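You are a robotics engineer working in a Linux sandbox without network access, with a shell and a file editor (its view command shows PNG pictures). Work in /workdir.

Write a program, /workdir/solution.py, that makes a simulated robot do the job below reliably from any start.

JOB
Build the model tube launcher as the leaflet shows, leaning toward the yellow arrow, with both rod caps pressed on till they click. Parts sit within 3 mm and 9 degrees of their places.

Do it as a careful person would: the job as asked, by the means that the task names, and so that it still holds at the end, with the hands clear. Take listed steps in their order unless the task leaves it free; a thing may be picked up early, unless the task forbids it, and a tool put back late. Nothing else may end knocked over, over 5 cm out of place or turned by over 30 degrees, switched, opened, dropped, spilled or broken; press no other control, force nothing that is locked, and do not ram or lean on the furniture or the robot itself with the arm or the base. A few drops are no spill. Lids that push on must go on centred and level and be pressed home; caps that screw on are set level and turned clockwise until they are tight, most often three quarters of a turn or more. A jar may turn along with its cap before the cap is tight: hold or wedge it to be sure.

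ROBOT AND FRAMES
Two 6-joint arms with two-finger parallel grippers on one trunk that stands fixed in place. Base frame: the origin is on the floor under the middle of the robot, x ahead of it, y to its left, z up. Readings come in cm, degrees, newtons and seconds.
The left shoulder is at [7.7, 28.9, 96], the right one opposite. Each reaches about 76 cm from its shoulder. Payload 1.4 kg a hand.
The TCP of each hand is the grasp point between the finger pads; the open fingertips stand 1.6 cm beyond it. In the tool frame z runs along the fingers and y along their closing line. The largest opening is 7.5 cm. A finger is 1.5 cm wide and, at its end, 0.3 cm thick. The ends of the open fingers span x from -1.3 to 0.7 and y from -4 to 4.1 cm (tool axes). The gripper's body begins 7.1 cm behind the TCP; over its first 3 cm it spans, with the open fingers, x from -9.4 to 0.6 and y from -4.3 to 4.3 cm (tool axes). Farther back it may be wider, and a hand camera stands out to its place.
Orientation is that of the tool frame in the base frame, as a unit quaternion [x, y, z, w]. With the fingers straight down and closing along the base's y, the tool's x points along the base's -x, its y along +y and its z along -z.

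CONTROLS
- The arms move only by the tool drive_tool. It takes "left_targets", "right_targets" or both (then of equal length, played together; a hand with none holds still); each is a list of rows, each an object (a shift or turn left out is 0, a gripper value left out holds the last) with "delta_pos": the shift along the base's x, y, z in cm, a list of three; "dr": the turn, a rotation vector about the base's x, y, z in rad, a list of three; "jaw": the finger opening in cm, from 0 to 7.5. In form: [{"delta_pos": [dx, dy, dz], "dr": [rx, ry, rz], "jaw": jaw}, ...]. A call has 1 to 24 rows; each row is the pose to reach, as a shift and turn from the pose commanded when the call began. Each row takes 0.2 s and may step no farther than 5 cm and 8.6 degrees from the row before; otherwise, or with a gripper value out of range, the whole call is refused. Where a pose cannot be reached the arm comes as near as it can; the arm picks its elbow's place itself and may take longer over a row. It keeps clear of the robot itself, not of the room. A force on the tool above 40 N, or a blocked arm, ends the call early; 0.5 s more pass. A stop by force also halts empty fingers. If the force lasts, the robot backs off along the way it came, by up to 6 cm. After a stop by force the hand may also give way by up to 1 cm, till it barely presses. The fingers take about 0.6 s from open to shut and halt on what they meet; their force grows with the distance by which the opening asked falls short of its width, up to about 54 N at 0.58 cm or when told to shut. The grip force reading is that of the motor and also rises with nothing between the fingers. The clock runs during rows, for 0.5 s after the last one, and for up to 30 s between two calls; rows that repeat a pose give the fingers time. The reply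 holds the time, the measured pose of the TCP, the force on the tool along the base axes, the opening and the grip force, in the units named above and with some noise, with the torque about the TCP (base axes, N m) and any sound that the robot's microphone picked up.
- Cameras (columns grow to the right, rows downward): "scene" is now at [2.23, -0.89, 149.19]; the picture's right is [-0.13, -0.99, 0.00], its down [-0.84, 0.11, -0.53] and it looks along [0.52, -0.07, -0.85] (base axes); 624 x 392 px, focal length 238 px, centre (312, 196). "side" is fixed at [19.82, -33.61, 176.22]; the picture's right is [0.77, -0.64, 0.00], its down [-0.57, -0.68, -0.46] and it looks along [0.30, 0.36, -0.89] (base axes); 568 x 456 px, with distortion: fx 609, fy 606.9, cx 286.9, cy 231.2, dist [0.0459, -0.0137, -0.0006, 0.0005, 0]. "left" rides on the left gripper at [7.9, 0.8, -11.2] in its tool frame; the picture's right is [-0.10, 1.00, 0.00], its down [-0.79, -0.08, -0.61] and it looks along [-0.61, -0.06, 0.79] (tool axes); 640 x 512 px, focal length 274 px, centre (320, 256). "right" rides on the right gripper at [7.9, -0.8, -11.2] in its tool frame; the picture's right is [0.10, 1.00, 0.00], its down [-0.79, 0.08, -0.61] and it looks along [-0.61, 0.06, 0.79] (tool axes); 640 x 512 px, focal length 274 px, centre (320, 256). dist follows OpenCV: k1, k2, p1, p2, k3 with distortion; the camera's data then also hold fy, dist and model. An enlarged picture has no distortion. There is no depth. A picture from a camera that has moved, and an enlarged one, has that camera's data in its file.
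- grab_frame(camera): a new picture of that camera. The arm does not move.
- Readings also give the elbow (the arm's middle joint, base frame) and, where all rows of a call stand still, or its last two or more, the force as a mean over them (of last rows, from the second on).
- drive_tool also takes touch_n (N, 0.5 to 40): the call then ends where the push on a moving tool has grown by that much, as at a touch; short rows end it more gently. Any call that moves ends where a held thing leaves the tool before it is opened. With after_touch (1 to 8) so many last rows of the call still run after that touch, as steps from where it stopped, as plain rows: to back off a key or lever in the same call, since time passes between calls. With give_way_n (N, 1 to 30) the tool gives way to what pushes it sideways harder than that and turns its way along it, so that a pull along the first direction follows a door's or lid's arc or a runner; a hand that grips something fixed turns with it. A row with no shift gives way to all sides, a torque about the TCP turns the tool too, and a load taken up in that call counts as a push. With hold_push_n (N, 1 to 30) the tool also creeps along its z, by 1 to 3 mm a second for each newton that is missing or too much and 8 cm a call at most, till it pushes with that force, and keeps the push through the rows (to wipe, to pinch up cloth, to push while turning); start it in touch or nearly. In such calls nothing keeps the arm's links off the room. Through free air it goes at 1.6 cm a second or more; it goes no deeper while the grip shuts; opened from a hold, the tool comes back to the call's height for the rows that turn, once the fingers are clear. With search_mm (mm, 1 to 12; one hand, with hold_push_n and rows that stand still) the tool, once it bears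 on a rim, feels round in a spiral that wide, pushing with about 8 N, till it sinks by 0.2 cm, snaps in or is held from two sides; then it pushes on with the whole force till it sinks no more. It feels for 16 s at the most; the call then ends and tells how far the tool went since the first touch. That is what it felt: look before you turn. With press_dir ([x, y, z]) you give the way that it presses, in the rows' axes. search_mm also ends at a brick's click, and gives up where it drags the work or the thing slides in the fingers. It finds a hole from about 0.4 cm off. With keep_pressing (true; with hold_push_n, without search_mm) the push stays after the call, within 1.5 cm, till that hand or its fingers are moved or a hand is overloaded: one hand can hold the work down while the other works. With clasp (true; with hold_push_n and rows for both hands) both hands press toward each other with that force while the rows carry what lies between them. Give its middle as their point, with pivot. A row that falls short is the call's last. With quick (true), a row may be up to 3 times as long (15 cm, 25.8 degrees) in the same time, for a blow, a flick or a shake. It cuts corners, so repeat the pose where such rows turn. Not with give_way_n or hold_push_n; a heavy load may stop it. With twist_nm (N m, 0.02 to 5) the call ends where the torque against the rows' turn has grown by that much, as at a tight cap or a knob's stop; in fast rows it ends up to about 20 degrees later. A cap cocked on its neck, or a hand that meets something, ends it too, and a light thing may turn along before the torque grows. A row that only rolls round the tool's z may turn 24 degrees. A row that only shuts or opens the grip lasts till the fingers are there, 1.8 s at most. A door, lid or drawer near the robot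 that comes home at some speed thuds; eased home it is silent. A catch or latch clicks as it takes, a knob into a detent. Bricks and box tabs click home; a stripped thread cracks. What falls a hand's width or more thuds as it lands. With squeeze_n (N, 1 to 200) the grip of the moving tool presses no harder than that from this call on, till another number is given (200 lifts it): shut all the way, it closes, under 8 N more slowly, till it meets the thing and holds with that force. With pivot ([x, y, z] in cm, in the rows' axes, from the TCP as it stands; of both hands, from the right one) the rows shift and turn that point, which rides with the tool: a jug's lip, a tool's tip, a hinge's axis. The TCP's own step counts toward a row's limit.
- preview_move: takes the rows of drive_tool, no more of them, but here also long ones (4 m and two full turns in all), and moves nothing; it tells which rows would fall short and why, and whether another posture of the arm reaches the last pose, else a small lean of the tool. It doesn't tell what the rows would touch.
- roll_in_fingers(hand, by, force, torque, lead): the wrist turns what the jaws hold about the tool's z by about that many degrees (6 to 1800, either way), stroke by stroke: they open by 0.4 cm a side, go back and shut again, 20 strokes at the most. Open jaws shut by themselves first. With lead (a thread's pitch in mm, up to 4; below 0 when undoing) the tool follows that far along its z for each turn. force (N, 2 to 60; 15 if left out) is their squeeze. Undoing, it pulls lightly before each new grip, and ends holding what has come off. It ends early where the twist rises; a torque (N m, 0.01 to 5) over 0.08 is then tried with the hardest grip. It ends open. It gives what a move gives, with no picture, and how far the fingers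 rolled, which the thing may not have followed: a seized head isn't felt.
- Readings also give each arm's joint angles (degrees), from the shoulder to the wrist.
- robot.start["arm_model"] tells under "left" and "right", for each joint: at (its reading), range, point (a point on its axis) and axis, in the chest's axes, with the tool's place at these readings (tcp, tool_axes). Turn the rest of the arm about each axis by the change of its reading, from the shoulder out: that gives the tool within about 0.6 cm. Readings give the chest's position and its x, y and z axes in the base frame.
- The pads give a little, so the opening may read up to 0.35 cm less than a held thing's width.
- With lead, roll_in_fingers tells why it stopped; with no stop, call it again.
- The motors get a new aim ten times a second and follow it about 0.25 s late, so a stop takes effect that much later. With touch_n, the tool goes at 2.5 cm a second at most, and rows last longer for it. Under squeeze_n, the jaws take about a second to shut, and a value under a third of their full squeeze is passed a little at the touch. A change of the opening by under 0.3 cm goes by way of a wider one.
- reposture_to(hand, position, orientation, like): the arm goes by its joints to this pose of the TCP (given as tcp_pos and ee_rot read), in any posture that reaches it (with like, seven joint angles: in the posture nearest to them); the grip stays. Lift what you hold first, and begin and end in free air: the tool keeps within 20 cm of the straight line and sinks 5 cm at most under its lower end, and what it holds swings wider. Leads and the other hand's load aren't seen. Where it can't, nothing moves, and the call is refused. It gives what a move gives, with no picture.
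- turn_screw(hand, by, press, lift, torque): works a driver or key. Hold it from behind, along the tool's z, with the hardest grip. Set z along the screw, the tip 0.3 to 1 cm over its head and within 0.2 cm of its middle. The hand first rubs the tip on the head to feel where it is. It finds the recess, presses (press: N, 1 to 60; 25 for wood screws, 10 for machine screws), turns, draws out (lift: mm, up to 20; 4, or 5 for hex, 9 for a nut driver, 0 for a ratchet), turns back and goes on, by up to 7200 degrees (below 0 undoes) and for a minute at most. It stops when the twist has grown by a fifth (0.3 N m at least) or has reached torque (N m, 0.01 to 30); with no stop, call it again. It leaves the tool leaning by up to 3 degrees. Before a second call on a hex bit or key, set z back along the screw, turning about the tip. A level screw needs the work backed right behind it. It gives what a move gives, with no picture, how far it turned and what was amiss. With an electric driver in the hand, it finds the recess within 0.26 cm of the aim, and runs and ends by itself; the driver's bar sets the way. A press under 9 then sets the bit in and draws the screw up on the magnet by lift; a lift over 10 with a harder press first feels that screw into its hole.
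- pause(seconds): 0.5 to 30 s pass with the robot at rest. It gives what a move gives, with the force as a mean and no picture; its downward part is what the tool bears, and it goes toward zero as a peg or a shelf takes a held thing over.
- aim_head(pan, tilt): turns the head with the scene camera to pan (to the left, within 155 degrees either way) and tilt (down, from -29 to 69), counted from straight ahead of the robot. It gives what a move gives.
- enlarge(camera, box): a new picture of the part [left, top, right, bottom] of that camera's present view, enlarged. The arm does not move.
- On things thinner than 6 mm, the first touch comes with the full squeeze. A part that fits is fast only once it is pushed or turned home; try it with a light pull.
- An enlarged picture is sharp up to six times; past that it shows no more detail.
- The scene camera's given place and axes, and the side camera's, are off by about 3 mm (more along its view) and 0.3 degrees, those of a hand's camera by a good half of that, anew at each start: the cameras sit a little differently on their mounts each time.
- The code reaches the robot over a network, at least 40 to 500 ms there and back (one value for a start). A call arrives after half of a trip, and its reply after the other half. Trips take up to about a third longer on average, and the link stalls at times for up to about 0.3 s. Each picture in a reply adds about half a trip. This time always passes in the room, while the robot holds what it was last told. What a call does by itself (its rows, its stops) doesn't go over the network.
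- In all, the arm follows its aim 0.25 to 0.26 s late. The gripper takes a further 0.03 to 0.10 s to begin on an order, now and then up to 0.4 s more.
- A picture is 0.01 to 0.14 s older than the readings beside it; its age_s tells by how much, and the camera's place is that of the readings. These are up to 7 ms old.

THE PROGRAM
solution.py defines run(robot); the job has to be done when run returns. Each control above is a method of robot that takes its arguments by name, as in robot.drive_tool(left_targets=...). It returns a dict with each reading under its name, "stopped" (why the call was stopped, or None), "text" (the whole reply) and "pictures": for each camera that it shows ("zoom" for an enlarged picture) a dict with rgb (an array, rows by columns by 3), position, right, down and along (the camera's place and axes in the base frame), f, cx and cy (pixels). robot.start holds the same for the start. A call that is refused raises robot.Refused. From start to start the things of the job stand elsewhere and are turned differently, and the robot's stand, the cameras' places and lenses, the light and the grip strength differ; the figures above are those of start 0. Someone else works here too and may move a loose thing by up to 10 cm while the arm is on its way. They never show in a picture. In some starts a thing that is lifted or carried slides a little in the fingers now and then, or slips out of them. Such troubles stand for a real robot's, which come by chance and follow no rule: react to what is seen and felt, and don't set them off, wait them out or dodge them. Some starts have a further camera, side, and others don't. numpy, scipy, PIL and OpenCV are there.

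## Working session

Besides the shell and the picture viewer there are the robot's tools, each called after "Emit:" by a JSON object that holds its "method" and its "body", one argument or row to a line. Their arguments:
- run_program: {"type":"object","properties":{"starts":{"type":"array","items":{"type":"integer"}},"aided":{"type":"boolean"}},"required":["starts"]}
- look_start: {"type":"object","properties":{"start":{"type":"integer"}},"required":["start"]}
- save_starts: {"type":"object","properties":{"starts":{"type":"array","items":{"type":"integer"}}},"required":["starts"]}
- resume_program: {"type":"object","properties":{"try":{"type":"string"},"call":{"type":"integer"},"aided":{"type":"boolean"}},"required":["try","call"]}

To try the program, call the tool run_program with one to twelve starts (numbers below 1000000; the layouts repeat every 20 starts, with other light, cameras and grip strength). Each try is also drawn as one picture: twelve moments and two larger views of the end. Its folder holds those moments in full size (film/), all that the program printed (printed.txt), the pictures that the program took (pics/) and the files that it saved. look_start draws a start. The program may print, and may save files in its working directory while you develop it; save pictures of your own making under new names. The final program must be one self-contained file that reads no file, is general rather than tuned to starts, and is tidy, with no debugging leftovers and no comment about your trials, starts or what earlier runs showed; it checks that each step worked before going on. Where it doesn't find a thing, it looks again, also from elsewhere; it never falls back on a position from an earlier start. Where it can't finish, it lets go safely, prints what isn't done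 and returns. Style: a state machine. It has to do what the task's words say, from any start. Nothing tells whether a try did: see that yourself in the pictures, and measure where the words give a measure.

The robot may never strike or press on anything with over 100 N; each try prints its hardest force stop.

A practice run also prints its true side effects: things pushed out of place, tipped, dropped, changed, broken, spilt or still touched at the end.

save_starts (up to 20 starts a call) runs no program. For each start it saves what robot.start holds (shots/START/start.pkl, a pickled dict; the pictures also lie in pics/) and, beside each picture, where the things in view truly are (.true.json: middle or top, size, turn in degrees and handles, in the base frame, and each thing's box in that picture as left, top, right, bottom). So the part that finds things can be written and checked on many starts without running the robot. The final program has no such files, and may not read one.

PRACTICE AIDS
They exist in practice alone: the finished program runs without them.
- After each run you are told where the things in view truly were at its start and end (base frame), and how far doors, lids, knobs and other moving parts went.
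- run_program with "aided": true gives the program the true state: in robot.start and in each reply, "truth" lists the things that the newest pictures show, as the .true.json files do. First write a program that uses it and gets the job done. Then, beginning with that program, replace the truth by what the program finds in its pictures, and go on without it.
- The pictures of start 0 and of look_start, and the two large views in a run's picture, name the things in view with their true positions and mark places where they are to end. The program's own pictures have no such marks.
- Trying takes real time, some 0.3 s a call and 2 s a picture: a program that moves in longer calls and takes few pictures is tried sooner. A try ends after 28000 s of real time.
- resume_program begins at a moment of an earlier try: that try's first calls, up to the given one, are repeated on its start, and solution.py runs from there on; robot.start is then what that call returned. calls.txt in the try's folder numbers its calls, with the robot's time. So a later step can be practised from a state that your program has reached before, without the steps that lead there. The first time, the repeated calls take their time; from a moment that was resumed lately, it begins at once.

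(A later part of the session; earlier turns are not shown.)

Emit:
{"method": "run_program", "body": {
  "starts": [1,2,3,4,5,6,7,8,9,10,11,12]
}}

```text
start 1: the program ran to its end; ended at 7 s after 5 calls; force stops 0; side effects: none; picture: runs/003_start1/film.png
truly, at the start (base frame, cm): launcher cradle middle [59.6, 22.0, 78.4], turned -90.0 degrees; breech plate middle [51.9, 22.0, 75.5], turned -90.0 degrees; spacer middle [44.0, -10.0, 76.1], turned -90.0 degrees; spacer middle [44.0, -15.5, 76.1], turned -90.0 degrees; guide plate middle [43.1, 22.0, 75.3], turned -90.0 degrees; red launch tube middle [58.0, -12.0, 80.3], turned -90.0 degrees; blue launch tube middle [58.0, -21.6, 80.3], turned -90.0 degrees; red launch tube middle [58.0, -16.8, 80.3], turned -90.0 degrees; blue launch tube middle [52.0, -16.8, 80.3], turned -90.0 degrees; red launch tube middle [52.0, -12.0, 80.3], turned -90.0 degrees; blue launch tube middle [52.0, -21.6, 80.3], turned -90.0 degrees; rod cap middle [44.0, -21.0, 75.6], turned -90.0 degrees; rod cap middle [44.0, -26.5, 75.6], turned -90.0 degrees; launcher mount middle [48.5, 3.0, 77.7], turned -90.0 degrees; teal t-shirt middle [44.8, -40.5, 76.2], its own corners (two of the hem, then the upper outer ends) [[49.9, -38.2, 74.3], [44.4, -41.1, 74.2], [41.6, -34.3, 74.1], [49.2, -52.0, 74.1]], the middle of its top edge [40.3, -44.0, 74.2], 22% lying open; launcher board middle [51.5, 3.0, 75.5], turned -90.0 degrees
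truly, at the end (base frame, cm): launcher cradle middle [59.6, 22.0, 78.4], turned -90.0 degrees; breech plate middle [51.9, 22.0, 75.5], turned -90.0 degrees; spacer middle [44.0, -10.0, 76.1], turned -90.0 degrees; spacer middle [44.0, -15.5, 76.1], turned -90.0 degrees; guide plate middle [43.1, 22.0, 75.3], turned -90.0 degrees; red launch tube middle [58.0, -12.0, 80.3], turned -90.0 degrees; blue launch tube middle [58.0, -21.6, 80.3], turned -90.0 degrees; red launch tube middle [58.0, -16.8, 80.3], turned -90.0 degrees; blue launch tube middle [52.0, -16.8, 80.3], turned -90.0 degrees; red launch tube middle [52.0, -12.0, 80.3], turned -90.0 degrees; blue launch tube middle [52.0, -21.6, 80.3], turned -90.0 degrees; rod cap middle [44.0, -21.0, 75.6], turned -90.0 degrees; rod cap middle [44.0, -26.5, 75.6], turned -90.0 degrees; teal t-shirt middle [44.8, -40.5, 76.2], its own corners (two of the hem, then the upper outer ends) [[49.9, -38.2, 74.3], [44.4, -41.1, 74.2], [41.6, -34.3, 74.1], [49.2, -52.0, 74.1]], the middle of its top edge [40.3, -44.0, 74.2], 22% lying open; orange t-shirt middle [46.7, 46.5, 76.5], its own corners (two of the hem, then the upper outer ends) [[45.2, 42.7, 74.2], [50.2, 46.7, 77.9], [57.4, 48.7, 75.8], [36.2, 41.3, 74.1]], the middle of its top edge [52.0, 58.4, 74.5], 22% lying open

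start 2: the program ran to its end; ended at 5 s after 5 calls; force stops 0; side effects: none; picture: runs/003_start2/film.png
truly, at the start (base frame, cm): launcher cradle middle [59.6, 22.0, 78.4], turned -90.0 degrees; breech plate middle [51.9, 22.0, 75.5], turned -90.0 degrees; spacer middle [44.0, -10.0, 76.1], turned -90.0 degrees; spacer middle [44.0, -15.5, 76.1], turned -90.0 degrees; guide plate middle [43.1, 22.0, 75.3], turned -90.0 degrees; red launch tube middle [58.0, -12.0, 80.3], turned -90.0 degrees; blue launch tube middle [58.0, -21.6, 80.3], turned -90.0 degrees; red launch tube middle [58.0, -16.8, 80.3], turned -90.0 degrees; blue launch tube middle [52.0, -16.8, 80.3], turned -90.0 degrees; red launch tube middle [52.0, -12.0, 80.3], turned -90.0 degrees; blue launch tube middle [52.0, -21.6, 80.3], turned -90.0 degrees; rod cap middle [44.0, -21.0, 75.6], turned -90.0 degrees; rod cap middle [44.0, -26.5, 75.6], turned -90.0 degrees; launcher mount middle [48.5, 3.0, 77.7], turned -90.0 degrees; teal t-shirt middle [44.8, -40.5, 76.2], its own corners (two of the hem, then the upper outer ends) [[49.9, -38.2, 74.3], [44.4, -41.1, 74.2], [41.6, -34.3, 74.1], [49.2, -52.0, 74.1]], the middle of its top edge [40.3, -44.0, 74.2], 22% lying open; launcher board middle [51.5, 3.0, 75.5], turned -90.0 degrees
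truly, at the end (base frame, cm): launcher cradle middle [59.6, 22.0, 78.4], turned -90.0 degrees; breech plate middle [51.9, 22.0, 75.5], turned -90.0 degrees; spacer middle [44.0, -10.0, 76.1], turned -90.0 degrees; spacer middle [44.0, -15.5, 76.1], turned -90.0 degrees; guide plate middle [43.1, 22.0, 75.3], turned -90.0 degrees; red launch tube middle [58.0, -12.0, 80.3], turned -90.0 degrees; blue launch tube middle [58.0, -21.6, 80.3], turned -90.0 degrees; red launch tube middle [58.0, -16.8, 80.3], turned -90.0 degrees; blue launch tube middle [52.0, -16.8, 80.3], turned -90.0 degrees; red launch tube middle [52.0, -12.0, 80.3], turned -90.0 degrees; blue launch tube middle [52.0, -21.6, 80.3], turned -90.0 degrees; rod cap middle [44.0, -21.0, 75.6], turned -90.0 degrees; rod cap middle [44.0, -26.5, 75.6], turned -90.0 degrees; teal t-shirt middle [44.8, -40.5, 76.2], its own corners (two of the hem, then the upper outer ends) [[49.9, -38.2, 74.3], [44.4, -41.1, 74.2], [41.6, -34.3, 74.1], [49.2, -52.0, 74.1]], the middle of its top edge [40.3, -44.0, 74.2], 22% lying open; orange t-shirt middle [46.7, 46.5, 76.5], its own corners (two of the hem, then the upper outer ends) [[45.2, 42.7, 74.2], [50.2, 46.7, 77.9], [57.4, 48.7, 75.8], [36.2, 41.3, 74.1]], the middle of its top edge [52.0, 58.4, 74.5], 22% lying open

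start 3: the program ran to its end; ended at 7 s after 5 calls; force stops 0; side effects: none; picture: runs/003_start3/film.png
truly, at the start (base frame, cm): launcher cradle middle [59.6, 22.0, 78.4], turned -90.0 degrees; breech plate middle [51.9, 22.0, 75.5], turned -90.0 degrees; spacer middle [44.0, -10.0, 76.1], turned -90.0 degrees; spacer middle [44.0, -15.5, 76.1], turned -90.0 degrees; guide plate middle [43.1, 22.0, 75.3], turned -90.0 degrees; red launch tube middle [58.0, -12.0, 80.3], turned -90.0 degrees; blue launch tube middle [58.0, -21.6, 80.3], turned -90.0 degrees; red launch tube middle [58.0, -16.8, 80.3], turned -90.0 degrees; blue launch tube middle [52.0, -16.8, 80.3], turned -90.0 degrees; red launch tube middle [52.0, -12.0, 80.3], turned -90.0 degrees; blue launch tube middle [52.0, -21.6, 80.3], turned -90.0 degrees; rod cap middle [44.0, -21.0, 75.6], turned -90.0 degrees; rod cap middle [44.0, -26.5, 75.6], turned -90.0 degrees; teal t-shirt middle [44.8, -40.5, 76.2], its own corners (two of the hem, then the upper outer ends) [[49.9, -38.2, 74.3], [44.4, -41.1, 74.2], [41.6, -34.3, 74.1], [49.2, -52.0, 74.1]], the middle of its top edge [40.3, -44.0, 74.2], 22% lying open; launcher mount middle [48.5, 3.0, 77.7], turned -90.0 degrees; launcher board middle [51.5, 3.0, 75.5], turned -90.0 degrees
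truly, at the end (base frame, cm): launcher cradle middle [59.6, 22.0, 78.4], turned -90.0 degrees; breech plate middle [51.9, 22.0, 75.5], turned -90.0 degrees; spacer middle [44.0, -10.0, 76.1], turned -90.0 degrees; spacer middle [44.0, -15.5, 76.1], turned -90.0 degrees; guide plate middle [43.1, 22.0, 75.3], turned -90.0 degrees; red launch tube middle [58.0, -12.0, 80.3], turned -90.0 degrees; blue launch tube middle [58.0, -21.6, 80.3], turned -90.0 degrees; red launch tube middle [58.0, -16.8, 80.3], turned -90.0 degrees; blue launch tube middle [52.0, -16.8, 80.3], turned -90.0 degrees; red launch tube middle [52.0, -12.0, 80.3], turned -90.0 degrees; blue launch tube middle [52.0, -21.6, 80.3], turned -90.0 degrees; rod cap middle [44.0, -21.0, 75.6], turned -90.0 degrees; rod cap middle [44.0, -26.5, 75.6], turned -90.0 degrees; teal t-shirt middle [44.8, -40.5, 76.2], its own corners (two of the hem, then the upper outer ends) [[49.9, -38.2, 74.3], [44.4, -41.1, 74.2], [41.6, -34.3, 74.1], [49.2, -52.0, 74.1]], the middle of its top edge [40.3, -44.0, 74.2], 22% lying open; orange t-shirt middle [46.7, 46.5, 76.5], its own corners (two of the hem, then the upper outer ends) [[45.2, 42.7, 74.2], [50.2, 46.7, 77.9], [57.4, 48.7, 75.8], [36.2, 41.3, 74.1]], the middle of its top edge [52.0, 58.4, 74.5], 22% lying open

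start 4: the program ran to its end; ended at 6 s after 5 calls; force stops 0; side effects: none; picture: runs/003_start4/film.png
truly, at the start (base frame, cm): launcher cradle middle [59.6, 22.0, 78.4], turned -90.0 degrees; breech plate middle [51.9, 22.0, 75.5], turned -90.0 degrees; spacer middle [44.0, -10.0, 76.1], turned -90.0 degrees; spacer middle [44.0, -15.5, 76.1], turned -90.0 degrees; guide plate middle [43.1, 22.0, 75.3], turned -90.0 degrees; red launch tube middle [58.0, -12.0, 80.3], turned -90.0 degrees; blue launch tube middle [58.0, -21.6, 80.3], turned -90.0 degrees; red launch tube middle [58.0, -16.8, 80.3], turned -90.0 degrees; blue launch tube middle [52.0, -16.8, 80.3], turned -90.0 degrees; red launch tube middle [52.0, -12.0, 80.3], turned -90.0 degrees; blue launch tube middle [52.0, -21.6, 80.3], turned -90.0 degrees; rod cap middle [44.0, -21.0, 75.6], turned -90.0 degrees; rod cap middle [44.0, -26.5, 75.6], turned -90.0 degrees; launcher mount middle [48.5, 3.0, 77.7], turned -90.0 degrees; teal t-shirt middle [44.8, -40.5, 76.2], its own corners (two of the hem, then the upper outer ends) [[49.9, -38.2, 74.3], [44.4, -41.1, 74.2], [41.6, -34.3, 74.1], [49.2, -52.0, 74.1]], the middle of its top edge [40.3, -44.0, 74.2], 22% lying open; launcher board middle [51.5, 3.0, 75.5], turned -90.0 degrees
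truly, at the end (base frame, cm): launcher cradle middle [59.6, 22.0, 78.4], turned -90.0 degrees; breech plate middle [51.9, 22.0, 75.5], turned -90.0 degrees; spacer middle [44.0, -10.0, 76.1], turned -90.0 degrees; spacer middle [44.0, -15.5, 76.1], turned -90.0 degrees; guide plate middle [43.1, 22.0, 75.3], turned -90.0 degrees; red launch tube middle [58.0, -12.0, 80.3], turned -90.0 degrees; blue launch tube middle [58.0, -21.6, 80.3], turned -90.0 degrees; red launch tube middle [58.0, -16.8, 80.3], turned -90.0 degrees; blue launch tube middle [52.0, -16.8, 80.3], turned -90.0 degrees; red launch tube middle [52.0, -12.0, 80.3], turned -90.0 degrees; blue launch tube middle [52.0, -21.6, 80.3], turned -90.0 degrees; rod cap middle [44.0, -21.0, 75.6], turned -90.0 degrees; rod cap middle [44.0, -26.5, 75.6], turned -90.0 degrees; teal t-shirt middle [44.8, -40.5, 76.2], its own corners (two of the hem, then the upper outer ends) [[49.9, -38.2, 74.3], [44.4, -41.1, 74.2], [41.6, -34.3, 74.1], [49.2, -52.0, 74.1]], the middle of its top edge [40.3, -44.0, 74.2], 22% lying open; orange t-shirt middle [46.7, 46.5, 76.5], its own corners (two of the hem, then the upper outer ends) [[45.2, 42.7, 74.2], [50.2, 46.7, 77.9], [57.4, 48.7, 75.8], [36.2, 41.3, 74.1]], the middle of its top edge [52.0, 58.4, 74.5], 22% lying open

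start 5: the program ran to its end; ended at 5 s after 5 calls; force stops 0; side effects: none; picture: runs/003_start5/film.png
truly, at the start (base frame, cm): launcher cradle middle [59.6, 22.0, 78.4], turned -90.0 degrees; breech plate middle [51.9, 22.0, 75.5], turned -90.0 degrees; spacer middle [44.0, -10.0, 76.1], turned -90.0 degrees; spacer middle [44.0, -15.5, 76.1], turned -90.0 degrees; guide plate middle [43.1, 22.0, 75.3], turned -90.0 degrees; red launch tube middle [58.0, -12.0, 80.3], turned -90.0 degrees; blue launch tube middle [58.0, -21.6, 80.3], turned -90.0 degrees; red launch tube middle [58.0, -16.8, 80.3], turned -90.0 degrees; blue launch tube middle [52.0, -16.8, 80.3], turned -90.0 degrees; red launch tube middle [52.0, -12.0, 80.3], turned -90.0 degrees; blue launch tube middle [52.0, -21.6, 80.3], turned -90.0 degrees; rod cap middle [44.0, -21.0, 75.6], turned -90.0 degrees; rod cap middle [44.0, -26.5, 75.6], turned -90.0 degrees; launcher mount middle [48.5, 3.0, 77.7], turned -90.0 degrees; teal t-shirt middle [44.8, -40.5, 76.2], its own corners (two of the hem, then the upper outer ends) [[49.9, -38.2, 74.3], [44.4, -41.1, 74.2], [41.6, -34.3, 74.1], [49.2, -52.0, 74.1]], the middle of its top edge [40.3, -44.0, 74.2], 22% lying open; launcher board middle [51.5, 3.0, 75.5], turned -90.0 degrees
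truly, at the end (base frame, cm): launcher cradle middle [59.6, 22.0, 78.4], turned -90.0 degrees; breech plate middle [51.9, 22.0, 75.5], turned -90.0 degrees; spacer middle [44.0, -10.0, 76.1], turned -90.0 degrees; spacer middle [44.0, -15.5, 76.1], turned -90.0 degrees; guide plate middle [43.1, 22.0, 75.3], turned -90.0 degrees; red launch tube middle [58.0, -12.0, 80.3], turned -90.0 degrees; blue launch tube middle [58.0, -21.6, 80.3], turned -90.0 degrees; red launch tube middle [58.0, -16.8, 80.3], turned -90.0 degrees; blue launch tube middle [52.0, -16.8, 80.3], turned -90.0 degrees; red launch tube middle [52.0, -12.0, 80.3], turned -90.0 degrees; blue launch tube middle [52.0, -21.6, 80.3], turned -90.0 degrees; rod cap middle [44.0, -21.0, 75.6], turned -90.0 degrees; rod cap middle [44.0, -26.5, 75.6], turned -90.0 degrees; teal t-shirt middle [44.8, -40.5, 76.2], its own corners (two of the hem, then the upper outer ends) [[49.9, -38.2, 74.3], [44.4, -41.1, 74.2], [41.6, -34.3, 74.1], [49.2, -52.0, 74.1]], the middle of its top edge [40.3, -44.0, 74.2], 22% lying open; orange t-shirt middle [46.7, 46.5, 76.5], its own corners (two of the hem, then the upper outer ends) [[45.2, 42.7, 74.2], [50.2, 46.7, 77.9], [57.4, 48.7, 75.8], [36.2, 41.3, 74.1]], the middle of its top edge [52.0, 58.4, 74.5], 22% lying open

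start 6: the program ran to its end; ended at 6 s after 5 calls; force stops 0; side effects: none; picture: runs/003_start6/film.png
truly, at the start (base frame, cm): launcher cradle middle [59.6, 22.0, 78.4], turned -90.0 degrees; breech plate middle [51.9, 22.0, 75.5], turned -90.0 degrees; spacer middle [44.0, -10.0, 76.1], turned -90.0 degrees; spacer middle [44.0, -15.5, 76.1], turned -90.0 degrees; guide plate middle [43.1, 22.0, 75.3], turned -90.0 degrees; red launch tube middle [58.0, -12.0, 80.3], turned -90.0 degrees; blue launch tube middle [58.0, -21.6, 80.3], turned -90.0 degrees; red launch tube middle [58.0, -16.8, 80.3], turned -90.0 degrees; blue launch tube middle [52.0, -16.8, 80.3], turned -90.0 degrees; red launch tube middle [52.0, -12.0, 80.3], turned -90.0 degrees; blue launch tube middle [52.0, -21.6, 80.3], turned -90.0 degrees; rod cap middle [44.0, -21.0, 75.6], turned -90.0 degrees; rod cap middle [44.0, -26.5, 75.6], turned -90.0 degrees; launcher mount middle [48.5, 3.0, 77.7], turned -90.0 degrees; teal t-shirt middle [44.8, -40.5, 76.2], its own corners (two of the hem, then the upper outer ends) [[49.9, -38.2, 74.3], [44.4, -41.1, 74.2], [41.6, -34.3, 74.1], [49.2, -52.0, 74.1]], the middle of its top edge [40.3, -44.0, 74.2], 22% lying open; launcher board middle [51.5, 3.0, 75.5], turned -90.0 degrees
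truly, at the end (base frame, cm): launcher cradle middle [59.6, 22.0, 78.4], turned -90.0 degrees; breech plate middle [51.9, 22.0, 75.5], turned -90.0 degrees; spacer middle [44.0, -10.0, 76.1], turned -90.0 degrees; spacer middle [44.0, -15.5, 76.1], turned -90.0 degrees; guide plate middle [43.1, 22.0, 75.3], turned -90.0 degrees; red launch tube middle [58.0, -12.0, 80.3], turned -90.0 degrees; blue launch tube middle [58.0, -21.6, 80.3], turned -90.0 degrees; red launch tube middle [58.0, -16.8, 80.3], turned -90.0 degrees; blue launch tube middle [52.0, -16.8, 80.3], turned -90.0 degrees; red launch tube middle [52.0, -12.0, 80.3], turned -90.0 degrees; blue launch tube middle [52.0, -21.6, 80.3], turned -90.0 degrees; rod cap middle [44.0, -21.0, 75.6], turned -90.0 degrees; rod cap middle [44.0, -26.5, 75.6], turned -90.0 degrees; teal t-shirt middle [44.8, -40.5, 76.2], its own corners (two of the hem, then the upper outer ends) [[49.9, -38.2, 74.3], [44.4, -41.1, 74.2], [41.6, -34.3, 74.1], [49.2, -52.0, 74.1]], the middle of its top edge [40.3, -44.0, 74.2], 22% lying open; orange t-shirt middle [46.7, 46.5, 76.5], its own corners (two of the hem, then the upper outer ends) [[45.2, 42.7, 74.2], [50.2, 46.7, 77.9], [57.4, 48.7, 75.8], [36.2, 41.3, 74.1]], the middle of its top edge [52.0, 58.4, 74.5], 22% lying open

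start 7: the program ran to its end; ended at 8 s after 5 calls; force stops 0; side effects: none; picture: runs/003_start7/film.png
truly, at the start (base frame, cm): launcher cradle middle [59.6, 22.0, 78.4], turned -90.0 degrees; breech plate middle [51.9, 22.0, 75.5], turned -90.0 degrees; spacer middle [44.0, -10.0, 76.1], turned -90.0 degrees; spacer middle [44.0, -15.5, 76.1], turned -90.0 degrees; guide plate middle [43.1, 22.0, 75.3], turned -90.0 degrees; red launch tube middle [58.0, -12.0, 80.3], turned -90.0 degrees; blue launch tube middle [58.0, -21.6, 80.3], turned -90.0 degrees; red launch tube middle [58.0, -16.8, 80.3], turned -90.0 degrees; blue launch tube middle [52.0, -16.8, 80.3], turned -90.0 degrees; red launch tube middle [52.0, -12.0, 80.3], turned -90.0 degrees; blue launch tube middle [52.0, -21.6, 80.3], turned -90.0 degrees; rod cap middle [44.0, -21.0, 75.6], turned -90.0 degrees; rod cap middle [44.0, -26.5, 75.6], turned -90.0 degrees; teal t-shirt middle [44.8, -40.5, 76.2], its own corners (two of the hem, then the upper outer ends) [[49.9, -38.2, 74.3], [44.4, -41.1, 74.2], [41.6, -34.3, 74.1], [49.2, -52.0, 74.1]], the middle of its top edge [40.3, -44.0, 74.2], 22% lying open; launcher mount middle [48.5, 3.0, 77.7], turned -90.0 degrees; launcher board middle [51.5, 3.0, 75.5], turned -90.0 degrees
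truly, at the end (base frame, cm): launcher cradle middle [59.6, 22.0, 78.4], turned -90.0 degrees; breech plate middle [51.9, 22.0, 75.5], turned -90.0 degrees; spacer middle [44.0, -10.0, 76.1], turned -90.0 degrees; spacer middle [44.0, -15.5, 76.1], turned -90.0 degrees; guide plate middle [43.1, 22.0, 75.3], turned -90.0 degrees; red launch tube middle [58.0, -12.0, 80.3], turned -90.0 degrees; blue launch tube middle [58.0, -21.6, 80.3], turned -90.0 degrees; red launch tube middle [58.0, -16.8, 80.3], turned -90.0 degrees; blue launch tube middle [52.0, -16.8, 80.3], turned -90.0 degrees; red launch tube middle [52.0, -12.0, 80.3], turned -90.0 degrees; blue launch tube middle [52.0, -21.6, 80.3], turned -90.0 degrees; rod cap middle [44.0, -21.0, 75.6], turned -90.0 degrees; rod cap middle [44.0, -26.5, 75.6], turned -90.0 degrees; teal t-shirt middle [44.8, -40.5, 76.2], its own corners (two of the hem, then the upper outer ends) [[49.9, -38.2, 74.3], [44.4, -41.1, 74.2], [41.6, -34.3, 74.1], [49.2, -52.0, 74.1]], the middle of its top edge [40.3, -44.0, 74.2], 22% lying open; orange t-shirt middle [46.7, 46.5, 76.5], its own corners (two of the hem, then the upper outer ends) [[45.2, 42.7, 74.2], [50.1, 46.8, 77.9], [57.4, 48.7, 75.8], [36.2, 41.3, 74.1]], the middle of its top edge [52.0, 58.5, 74.5], 22% lying open

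start 8: the program ran to its end; ended at 5 s after 5 calls; force stops 0; side effects: none; picture: runs/003_start8/film.png
truly, at the start (base frame, cm): launcher cradle middle [59.6, 22.0, 78.4], turned -90.0 degrees; breech plate middle [51.9, 22.0, 75.5], turned -90.0 degrees; spacer middle [44.0, -10.0, 76.1], turned -90.0 degrees; spacer middle [44.0, -15.5, 76.1], turned -90.0 degrees; guide plate middle [43.1, 22.0, 75.3], turned -90.0 degrees; red launch tube middle [58.0, -12.0, 80.3], turned -90.0 degrees; blue launch tube middle [58.0, -21.6, 80.3], turned -90.0 degrees; red launch tube middle [58.0, -16.8, 80.3], turned -90.0 degrees; blue launch tube middle [52.0, -16.8, 80.3], turned -90.0 degrees; red launch tube middle [52.0, -12.0, 80.3], turned -90.0 degrees; blue launch tube middle [52.0, -21.6, 80.3], turned -90.0 degrees; rod cap middle [44.0, -21.0, 75.6], turned -90.0 degrees; rod cap middle [44.0, -26.5, 75.6], turned -90.0 degrees; launcher mount middle [48.5, 3.0, 77.7], turned -90.0 degrees; launcher board middle [51.5, 3.0, 75.5], turned -90.0 degrees; teal t-shirt middle [44.8, -40.5, 76.2], its own corners (two of the hem, then the upper outer ends) [[49.9, -38.2, 74.3], [44.4, -41.1, 74.2], [41.6, -34.3, 74.1], [49.2, -52.0, 74.1]], the middle of its top edge [40.3, -44.0, 74.2], 22% lying open
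truly, at the end (base frame, cm): launcher cradle middle [59.6, 22.0, 78.4], turned -90.0 degrees; breech plate middle [51.9, 22.0, 75.5], turned -90.0 degrees; spacer middle [44.0, -10.0, 76.1], turned -90.0 degrees; spacer middle [44.0, -15.5, 76.1], turned -90.0 degrees; guide plate middle [43.1, 22.0, 75.3], turned -90.0 degrees; red launch tube middle [58.0, -12.0, 80.3], turned -90.0 degrees; blue launch tube middle [58.0, -21.6, 80.3], turned -90.0 degrees; red launch tube middle [58.0, -16.8, 80.3], turned -90.0 degrees; blue launch tube middle [52.0, -16.8, 80.3], turned -90.0 degrees; red launch tube middle [52.0, -12.0, 80.3], turned -90.0 degrees; blue launch tube middle [52.0, -21.6, 80.3], turned -90.0 degrees; rod cap middle [44.0, -21.0, 75.6], turned -90.0 degrees; rod cap middle [44.0, -26.5, 75.6], turned -90.0 degrees; teal t-shirt middle [44.8, -40.5, 76.2], its own corners (two of the hem, then the upper outer ends) [[49.9, -38.2, 74.3], [44.4, -41.1, 74.2], [41.6, -34.3, 74.1], [49.2, -52.0, 74.1]], the middle of its top edge [40.3, -44.0, 74.2], 22% lying open; orange t-shirt middle [46.7, 46.5, 76.5], its own corners (two of the hem, then the upper outer ends) [[45.2, 42.7, 74.2], [50.2, 46.7, 77.9], [57.4, 48.7, 75.8], [36.2, 41.3, 74.1]], the middle of its top edge [52.0, 58.4, 74.5], 22% lying open

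start 9: the program ran to its end; ended at 9 s after 5 calls; force stops 0; side effects: none; picture: runs/003_start9/film.png
truly, at the start (base frame, cm): launcher cradle middle [59.6, 22.0, 78.4], turned -90.0 degrees; breech plate middle [51.9, 22.0, 75.5], turned -90.0 degrees; spacer middle [44.0, -10.0, 76.1], turned -90.0 degrees; spacer middle [44.0, -15.5, 76.1], turned -90.0 degrees; guide plate middle [43.1, 22.0, 75.3], turned -90.0 degrees; red launch tube middle [58.0, -12.0, 80.3], turned -90.0 degrees; blue launch tube middle [58.0, -21.6, 80.3], turned -90.0 degrees; red launch tube middle [58.0, -16.8, 80.3], turned -90.0 degrees; blue launch tube middle [52.0, -16.8, 80.3], turned -90.0 degrees; red launch tube middle [52.0, -12.0, 80.3], turned -90.0 degrees; blue launch tube middle [52.0, -21.6, 80.3], turned -90.0 degrees; rod cap middle [44.0, -21.0, 75.6], turned -90.0 degrees; rod cap middle [44.0, -26.5, 75.6], turned -90.0 degrees; teal t-shirt middle [44.8, -40.5, 76.2], its own corners (two of the hem, then the upper outer ends) [[49.9, -38.2, 74.3], [44.4, -41.1, 74.2], [41.6, -34.3, 74.1], [49.2, -52.0, 74.1]], the middle of its top edge [40.3, -44.0, 74.2], 22% lying open; launcher mount middle [48.5, 3.0, 77.7], turned -90.0 degrees; launcher board middle [51.5, 3.0, 75.5], turned -90.0 degrees
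truly, at the end (base frame, cm): launcher cradle middle [59.6, 22.0, 78.4], turned -90.0 degrees; breech plate middle [51.9, 22.0, 75.5], turned -90.0 degrees; spacer middle [44.0, -10.0, 76.1], turned -90.0 degrees; spacer middle [44.0, -15.5, 76.1], turned -90.0 degrees; guide plate middle [43.1, 22.0, 75.3], turned -90.0 degrees; red launch tube middle [58.0, -12.0, 80.3], turned -90.0 degrees; blue launch tube middle [58.0, -21.6, 80.3], turned -90.0 degrees; red launch tube middle [58.0, -16.8, 80.3], turned -90.0 degrees; blue launch tube middle [52.0, -16.8, 80.3], turned -90.0 degrees; red launch tube middle [52.0, -12.0, 80.3], turned -90.0 degrees; blue launch tube middle [52.0, -21.6, 80.3], turned -90.0 degrees; rod cap middle [44.0, -21.0, 75.6], turned -90.0 degrees; rod cap middle [44.0, -26.5, 75.6], turned -90.0 degrees; teal t-shirt middle [44.8, -40.5, 76.2], its own corners (two of the hem, then the upper outer ends) [[49.9, -38.2, 74.3], [44.4, -41.1, 74.2], [41.6, -34.3, 74.1], [49.2, -52.0, 74.1]], the middle of its top edge [40.3, -44.0, 74.2], 22% lying open; orange t-shirt middle [46.7, 46.5, 76.5], its own corners (two of the hem, then the upper outer ends) [[45.2, 42.7, 74.2], [50.2, 46.7, 77.9], [57.4, 48.7, 75.8], [36.2, 41.3, 74.1]], the middle of its top edge [52.0, 58.4, 74.5], 22% lying open

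start 10: the program ran to its end; ended at 7 s after 5 calls; force stops 0; side effects: none; picture: runs/003_start10/film.png
truly, at the start (base frame, cm): launcher cradle middle [59.6, 22.0, 78.4], turned -90.0 degrees; breech plate middle [51.9, 22.0, 75.5], turned -90.0 degrees; spacer middle [44.0, -10.0, 76.1], turned -90.0 degrees; spacer middle [44.0, -15.5, 76.1], turned -90.0 degrees; guide plate middle [43.1, 22.0, 75.3], turned -90.0 degrees; red launch tube middle [58.0, -12.0, 80.3], turned -90.0 degrees; blue launch tube middle [58.0, -21.6, 80.3], turned -90.0 degrees; red launch tube middle [58.0, -16.8, 80.3], turned -90.0 degrees; blue launch tube middle [52.0, -16.8, 80.3], turned -90.0 degrees; red launch tube middle [52.0, -12.0, 80.3], turned -90.0 degrees; blue launch tube middle [52.0, -21.6, 80.3], turned -90.0 degrees; rod cap middle [44.0, -21.0, 75.6], turned -90.0 degrees; rod cap middle [44.0, -26.5, 75.6], turned -90.0 degrees; launcher mount middle [48.5, 3.0, 77.7], turned -90.0 degrees; launcher board middle [51.5, 3.0, 75.5], turned -90.0 degrees; teal t-shirt middle [44.8, -40.5, 76.2], its own corners (two of the hem, then the upper outer ends) [[49.9, -38.2, 74.3], [44.4, -41.1, 74.2], [41.6, -34.3, 74.1], [49.2, -52.0, 74.1]], the middle of its top edge [40.3, -44.0, 74.2], 22% lying open
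truly, at the end (base frame, cm): launcher cradle middle [59.6, 22.0, 78.4], turned -90.0 degrees; breech plate middle [51.9, 22.0, 75.5], turned -90.0 degrees; spacer middle [44.0, -10.0, 76.1], turned -90.0 degrees; spacer middle [44.0, -15.5, 76.1], turned -90.0 degrees; guide plate middle [43.1, 22.0, 75.3], turned -90.0 degrees; red launch tube middle [58.0, -12.0, 80.3], turned -90.0 degrees; blue launch tube middle [58.0, -21.6, 80.3], turned -90.0 degrees; red launch tube middle [58.0, -16.8, 80.3], turned -90.0 degrees; blue launch tube middle [52.0, -16.8, 80.3], turned -90.0 degrees; red launch tube middle [52.0, -12.0, 80.3], turned -90.0 degrees; blue launch tube middle [52.0, -21.6, 80.3], turned -90.0 degrees; rod cap middle [44.0, -21.0, 75.6], turned -90.0 degrees; rod cap middle [44.0, -26.5, 75.6], turned -90.0 degrees; teal t-shirt middle [44.8, -40.5, 76.2], its own corners (two of the hem, then the upper outer ends) [[49.9, -38.2, 74.3], [44.4, -41.1, 74.2], [41.6, -34.3, 74.1], [49.2, -52.0, 74.1]], the middle of its top edge [40.3, -44.0, 74.2], 22% lying open; orange t-shirt middle [46.7, 46.5, 76.5], its own corners (two of the hem, then the upper outer ends) [[45.2, 42.7, 74.2], [50.2, 46.7, 77.9], [57.4, 48.7, 75.8], [36.2, 41.3, 74.1]], the middle of its top edge [52.0, 58.4, 74.5], 22% lying open

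start 11: the program ran to its end; ended at 7 s after 5 calls; force stops 0; side effects: none; picture: runs/003_start11/film.png
truly, at the start (base frame, cm): launcher cradle middle [59.6, 22.0, 78.4], turned -90.0 degrees; breech plate middle [51.9, 22.0, 75.5], turned -90.0 degrees; spacer middle [44.0, -10.0, 76.1], turned -90.0 degrees; spacer middle [44.0, -15.5, 76.1], turned -90.0 degrees; guide plate middle [43.1, 22.0, 75.3], turned -90.0 degrees; red launch tube middle [58.0, -12.0, 80.3], turned -90.0 degrees; blue launch tube middle [58.0, -21.6, 80.3], turned -90.0 degrees; red launch tube middle [58.0, -16.8, 80.3], turned -90.0 degrees; blue launch tube middle [52.0, -16.8, 80.3], turned -90.0 degrees; red launch tube middle [52.0, -12.0, 80.3], turned -90.0 degrees; blue launch tube middle [52.0, -21.6, 80.3], turned -90.0 degrees; rod cap middle [44.0, -21.0, 75.6], turned -90.0 degrees; rod cap middle [44.0, -26.5, 75.6], turned -90.0 degrees; launcher mount middle [48.5, 3.0, 77.7], turned -90.0 degrees; teal t-shirt middle [44.8, -40.5, 76.2], its own corners (two of the hem, then the upper outer ends) [[49.9, -38.2, 74.3], [44.4, -41.1, 74.2], [41.6, -34.3, 74.1], [49.2, -52.0, 74.1]], the middle of its top edge [40.3, -44.0, 74.2], 22% lying open; launcher board middle [51.5, 3.0, 75.5], turned -90.0 degrees
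truly, at the end (base frame, cm): launcher cradle middle [59.6, 22.0, 78.4], turned -90.0 degrees; breech plate middle [51.9, 22.0, 75.5], turned -90.0 degrees; spacer middle [44.0, -10.0, 76.1], turned -90.0 degrees; spacer middle [44.0, -15.5, 76.1], turned -90.0 degrees; guide plate middle [43.1, 22.0, 75.3], turned -90.0 degrees; red launch tube middle [58.0, -12.0, 80.3], turned -90.0 degrees; blue launch tube middle [58.0, -21.6, 80.3], turned -90.0 degrees; red launch tube middle [58.0, -16.8, 80.3], turned -90.0 degrees; blue launch tube middle [52.0, -16.8, 80.3], turned -90.0 degrees; red launch tube middle [52.0, -12.0, 80.3], turned -90.0 degrees; blue launch tube middle [52.0, -21.6, 80.3], turned -90.0 degrees; rod cap middle [44.0, -21.0, 75.6], turned -90.0 degrees; rod cap middle [44.0, -26.5, 75.6], turned -90.0 degrees; teal t-shirt middle [44.8, -40.5, 76.2], its own corners (two of the hem, then the upper outer ends) [[49.9, -38.2, 74.3], [44.4, -41.1, 74.2], [41.6, -34.3, 74.1], [49.2, -52.0, 74.1]], the middle of its top edge [40.3, -44.0, 74.2], 22% lying open; orange t-shirt middle [46.7, 46.5, 76.5], its own corners (two of the hem, then the upper outer ends) [[45.2, 42.7, 74.2], [50.2, 46.7, 77.9], [57.4, 48.7, 75.8], [36.2, 41.3, 74.1]], the middle of its top edge [52.0, 58.4, 74.5], 22% lying open

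start 12: the program ran to its end; ended at 7 s after 5 calls; force stops 0; side effects: none; picture: runs/003_start12/film.png
truly, at the start (base frame, cm): launcher cradle middle [59.6, 22.0, 78.4], turned -90.0 degrees; breech plate middle [51.9, 22.0, 75.5], turned -90.0 degrees; spacer middle [44.0, -10.0, 76.1], turned -90.0 degrees; spacer middle [44.0, -15.5, 76.1], turned -90.0 degrees; guide plate middle [43.1, 22.0, 75.3], turned -90.0 degrees; red launch tube middle [58.0, -12.0, 80.3], turned -90.0 degrees; blue launch tube middle [58.0, -21.6, 80.3], turned -90.0 degrees; red launch tube middle [58.0, -16.8, 80.3], turned -90.0 degrees; blue launch tube middle [52.0, -16.8, 80.3], turned -90.0 degrees; red launch tube middle [52.0, -12.0, 80.3], turned -90.0 degrees; blue launch tube middle [52.0, -21.6, 80.3], turned -90.0 degrees; rod cap middle [44.0, -21.0, 75.6], turned -90.0 degrees; rod cap middle [44.0, -26.5, 75.6], turned -90.0 degrees; launcher mount middle [48.5, 3.0, 77.7], turned -90.0 degrees; teal t-shirt middle [44.8, -40.5, 76.2], its own corners (two of the hem, then the upper outer ends) [[49.9, -38.2, 74.3], [44.4, -41.1, 74.2], [41.6, -34.3, 74.1], [49.2, -52.0, 74.1]], the middle of its top edge [40.3, -44.0, 74.2], 22% lying open; launcher board middle [51.5, 3.0, 75.5], turned -90.0 degrees
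truly, at the end (base frame, cm): launcher cradle middle [59.6, 22.0, 78.4], turned -90.0 degrees; breech plate middle [51.9, 22.0, 75.5], turned -90.0 degrees; spacer middle [44.0, -10.0, 76.1], turned -90.0 degrees; spacer middle [44.0, -15.5, 76.1], turned -90.0 degrees; guide plate middle [43.1, 22.0, 75.3], turned -90.0 degrees; red launch tube middle [58.0, -12.0, 80.3], turned -90.0 degrees; blue launch tube middle [58.0, -21.6, 80.3], turned -90.0 degrees; red launch tube middle [58.0, -16.8, 80.3], turned -90.0 degrees; blue launch tube middle [52.0, -16.8, 80.3], turned -90.0 degrees; red launch tube middle [52.0, -12.0, 80.3], turned -90.0 degrees; blue launch tube middle [52.0, -21.6, 80.3], turned -90.0 degrees; rod cap middle [44.0, -21.0, 75.6], turned -90.0 degrees; rod cap middle [44.0, -26.5, 75.6], turned -90.0 degrees; teal t-shirt middle [44.8, -40.5, 76.2], its own corners (two of the hem, then the upper outer ends) [[49.9, -38.2, 74.3], [44.4, -41.1, 74.2], [41.6, -34.3, 74.1], [49.2, -52.0, 74.1]], the middle of its top edge [40.3, -44.0, 74.2], 22% lying open; orange t-shirt middle [46.7, 46.5, 76.5], its own corners (two of the hem, then the upper outer ends) [[45.2, 42.7, 74.2], [50.2, 46.7, 77.9], [57.4, 48.7, 75.8], [36.2, 41.3, 74.1]], the middle of its top edge [52.0, 58.4, 74.5], 22% lying open
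```

```bash
cd /workdir; python3 -c "
from PIL import Image
import glob
W=Image.new('RGB',(624*3,392*4))
for i in range(12):
    W.paste(Image.open(glob.glob(f'runs/003_start{i+1}/pics/*zoom.png')[0]),(624*(i%3),392*(i//3)))
W.save('pics/leaf.png')"
```

```text
(no output)
```

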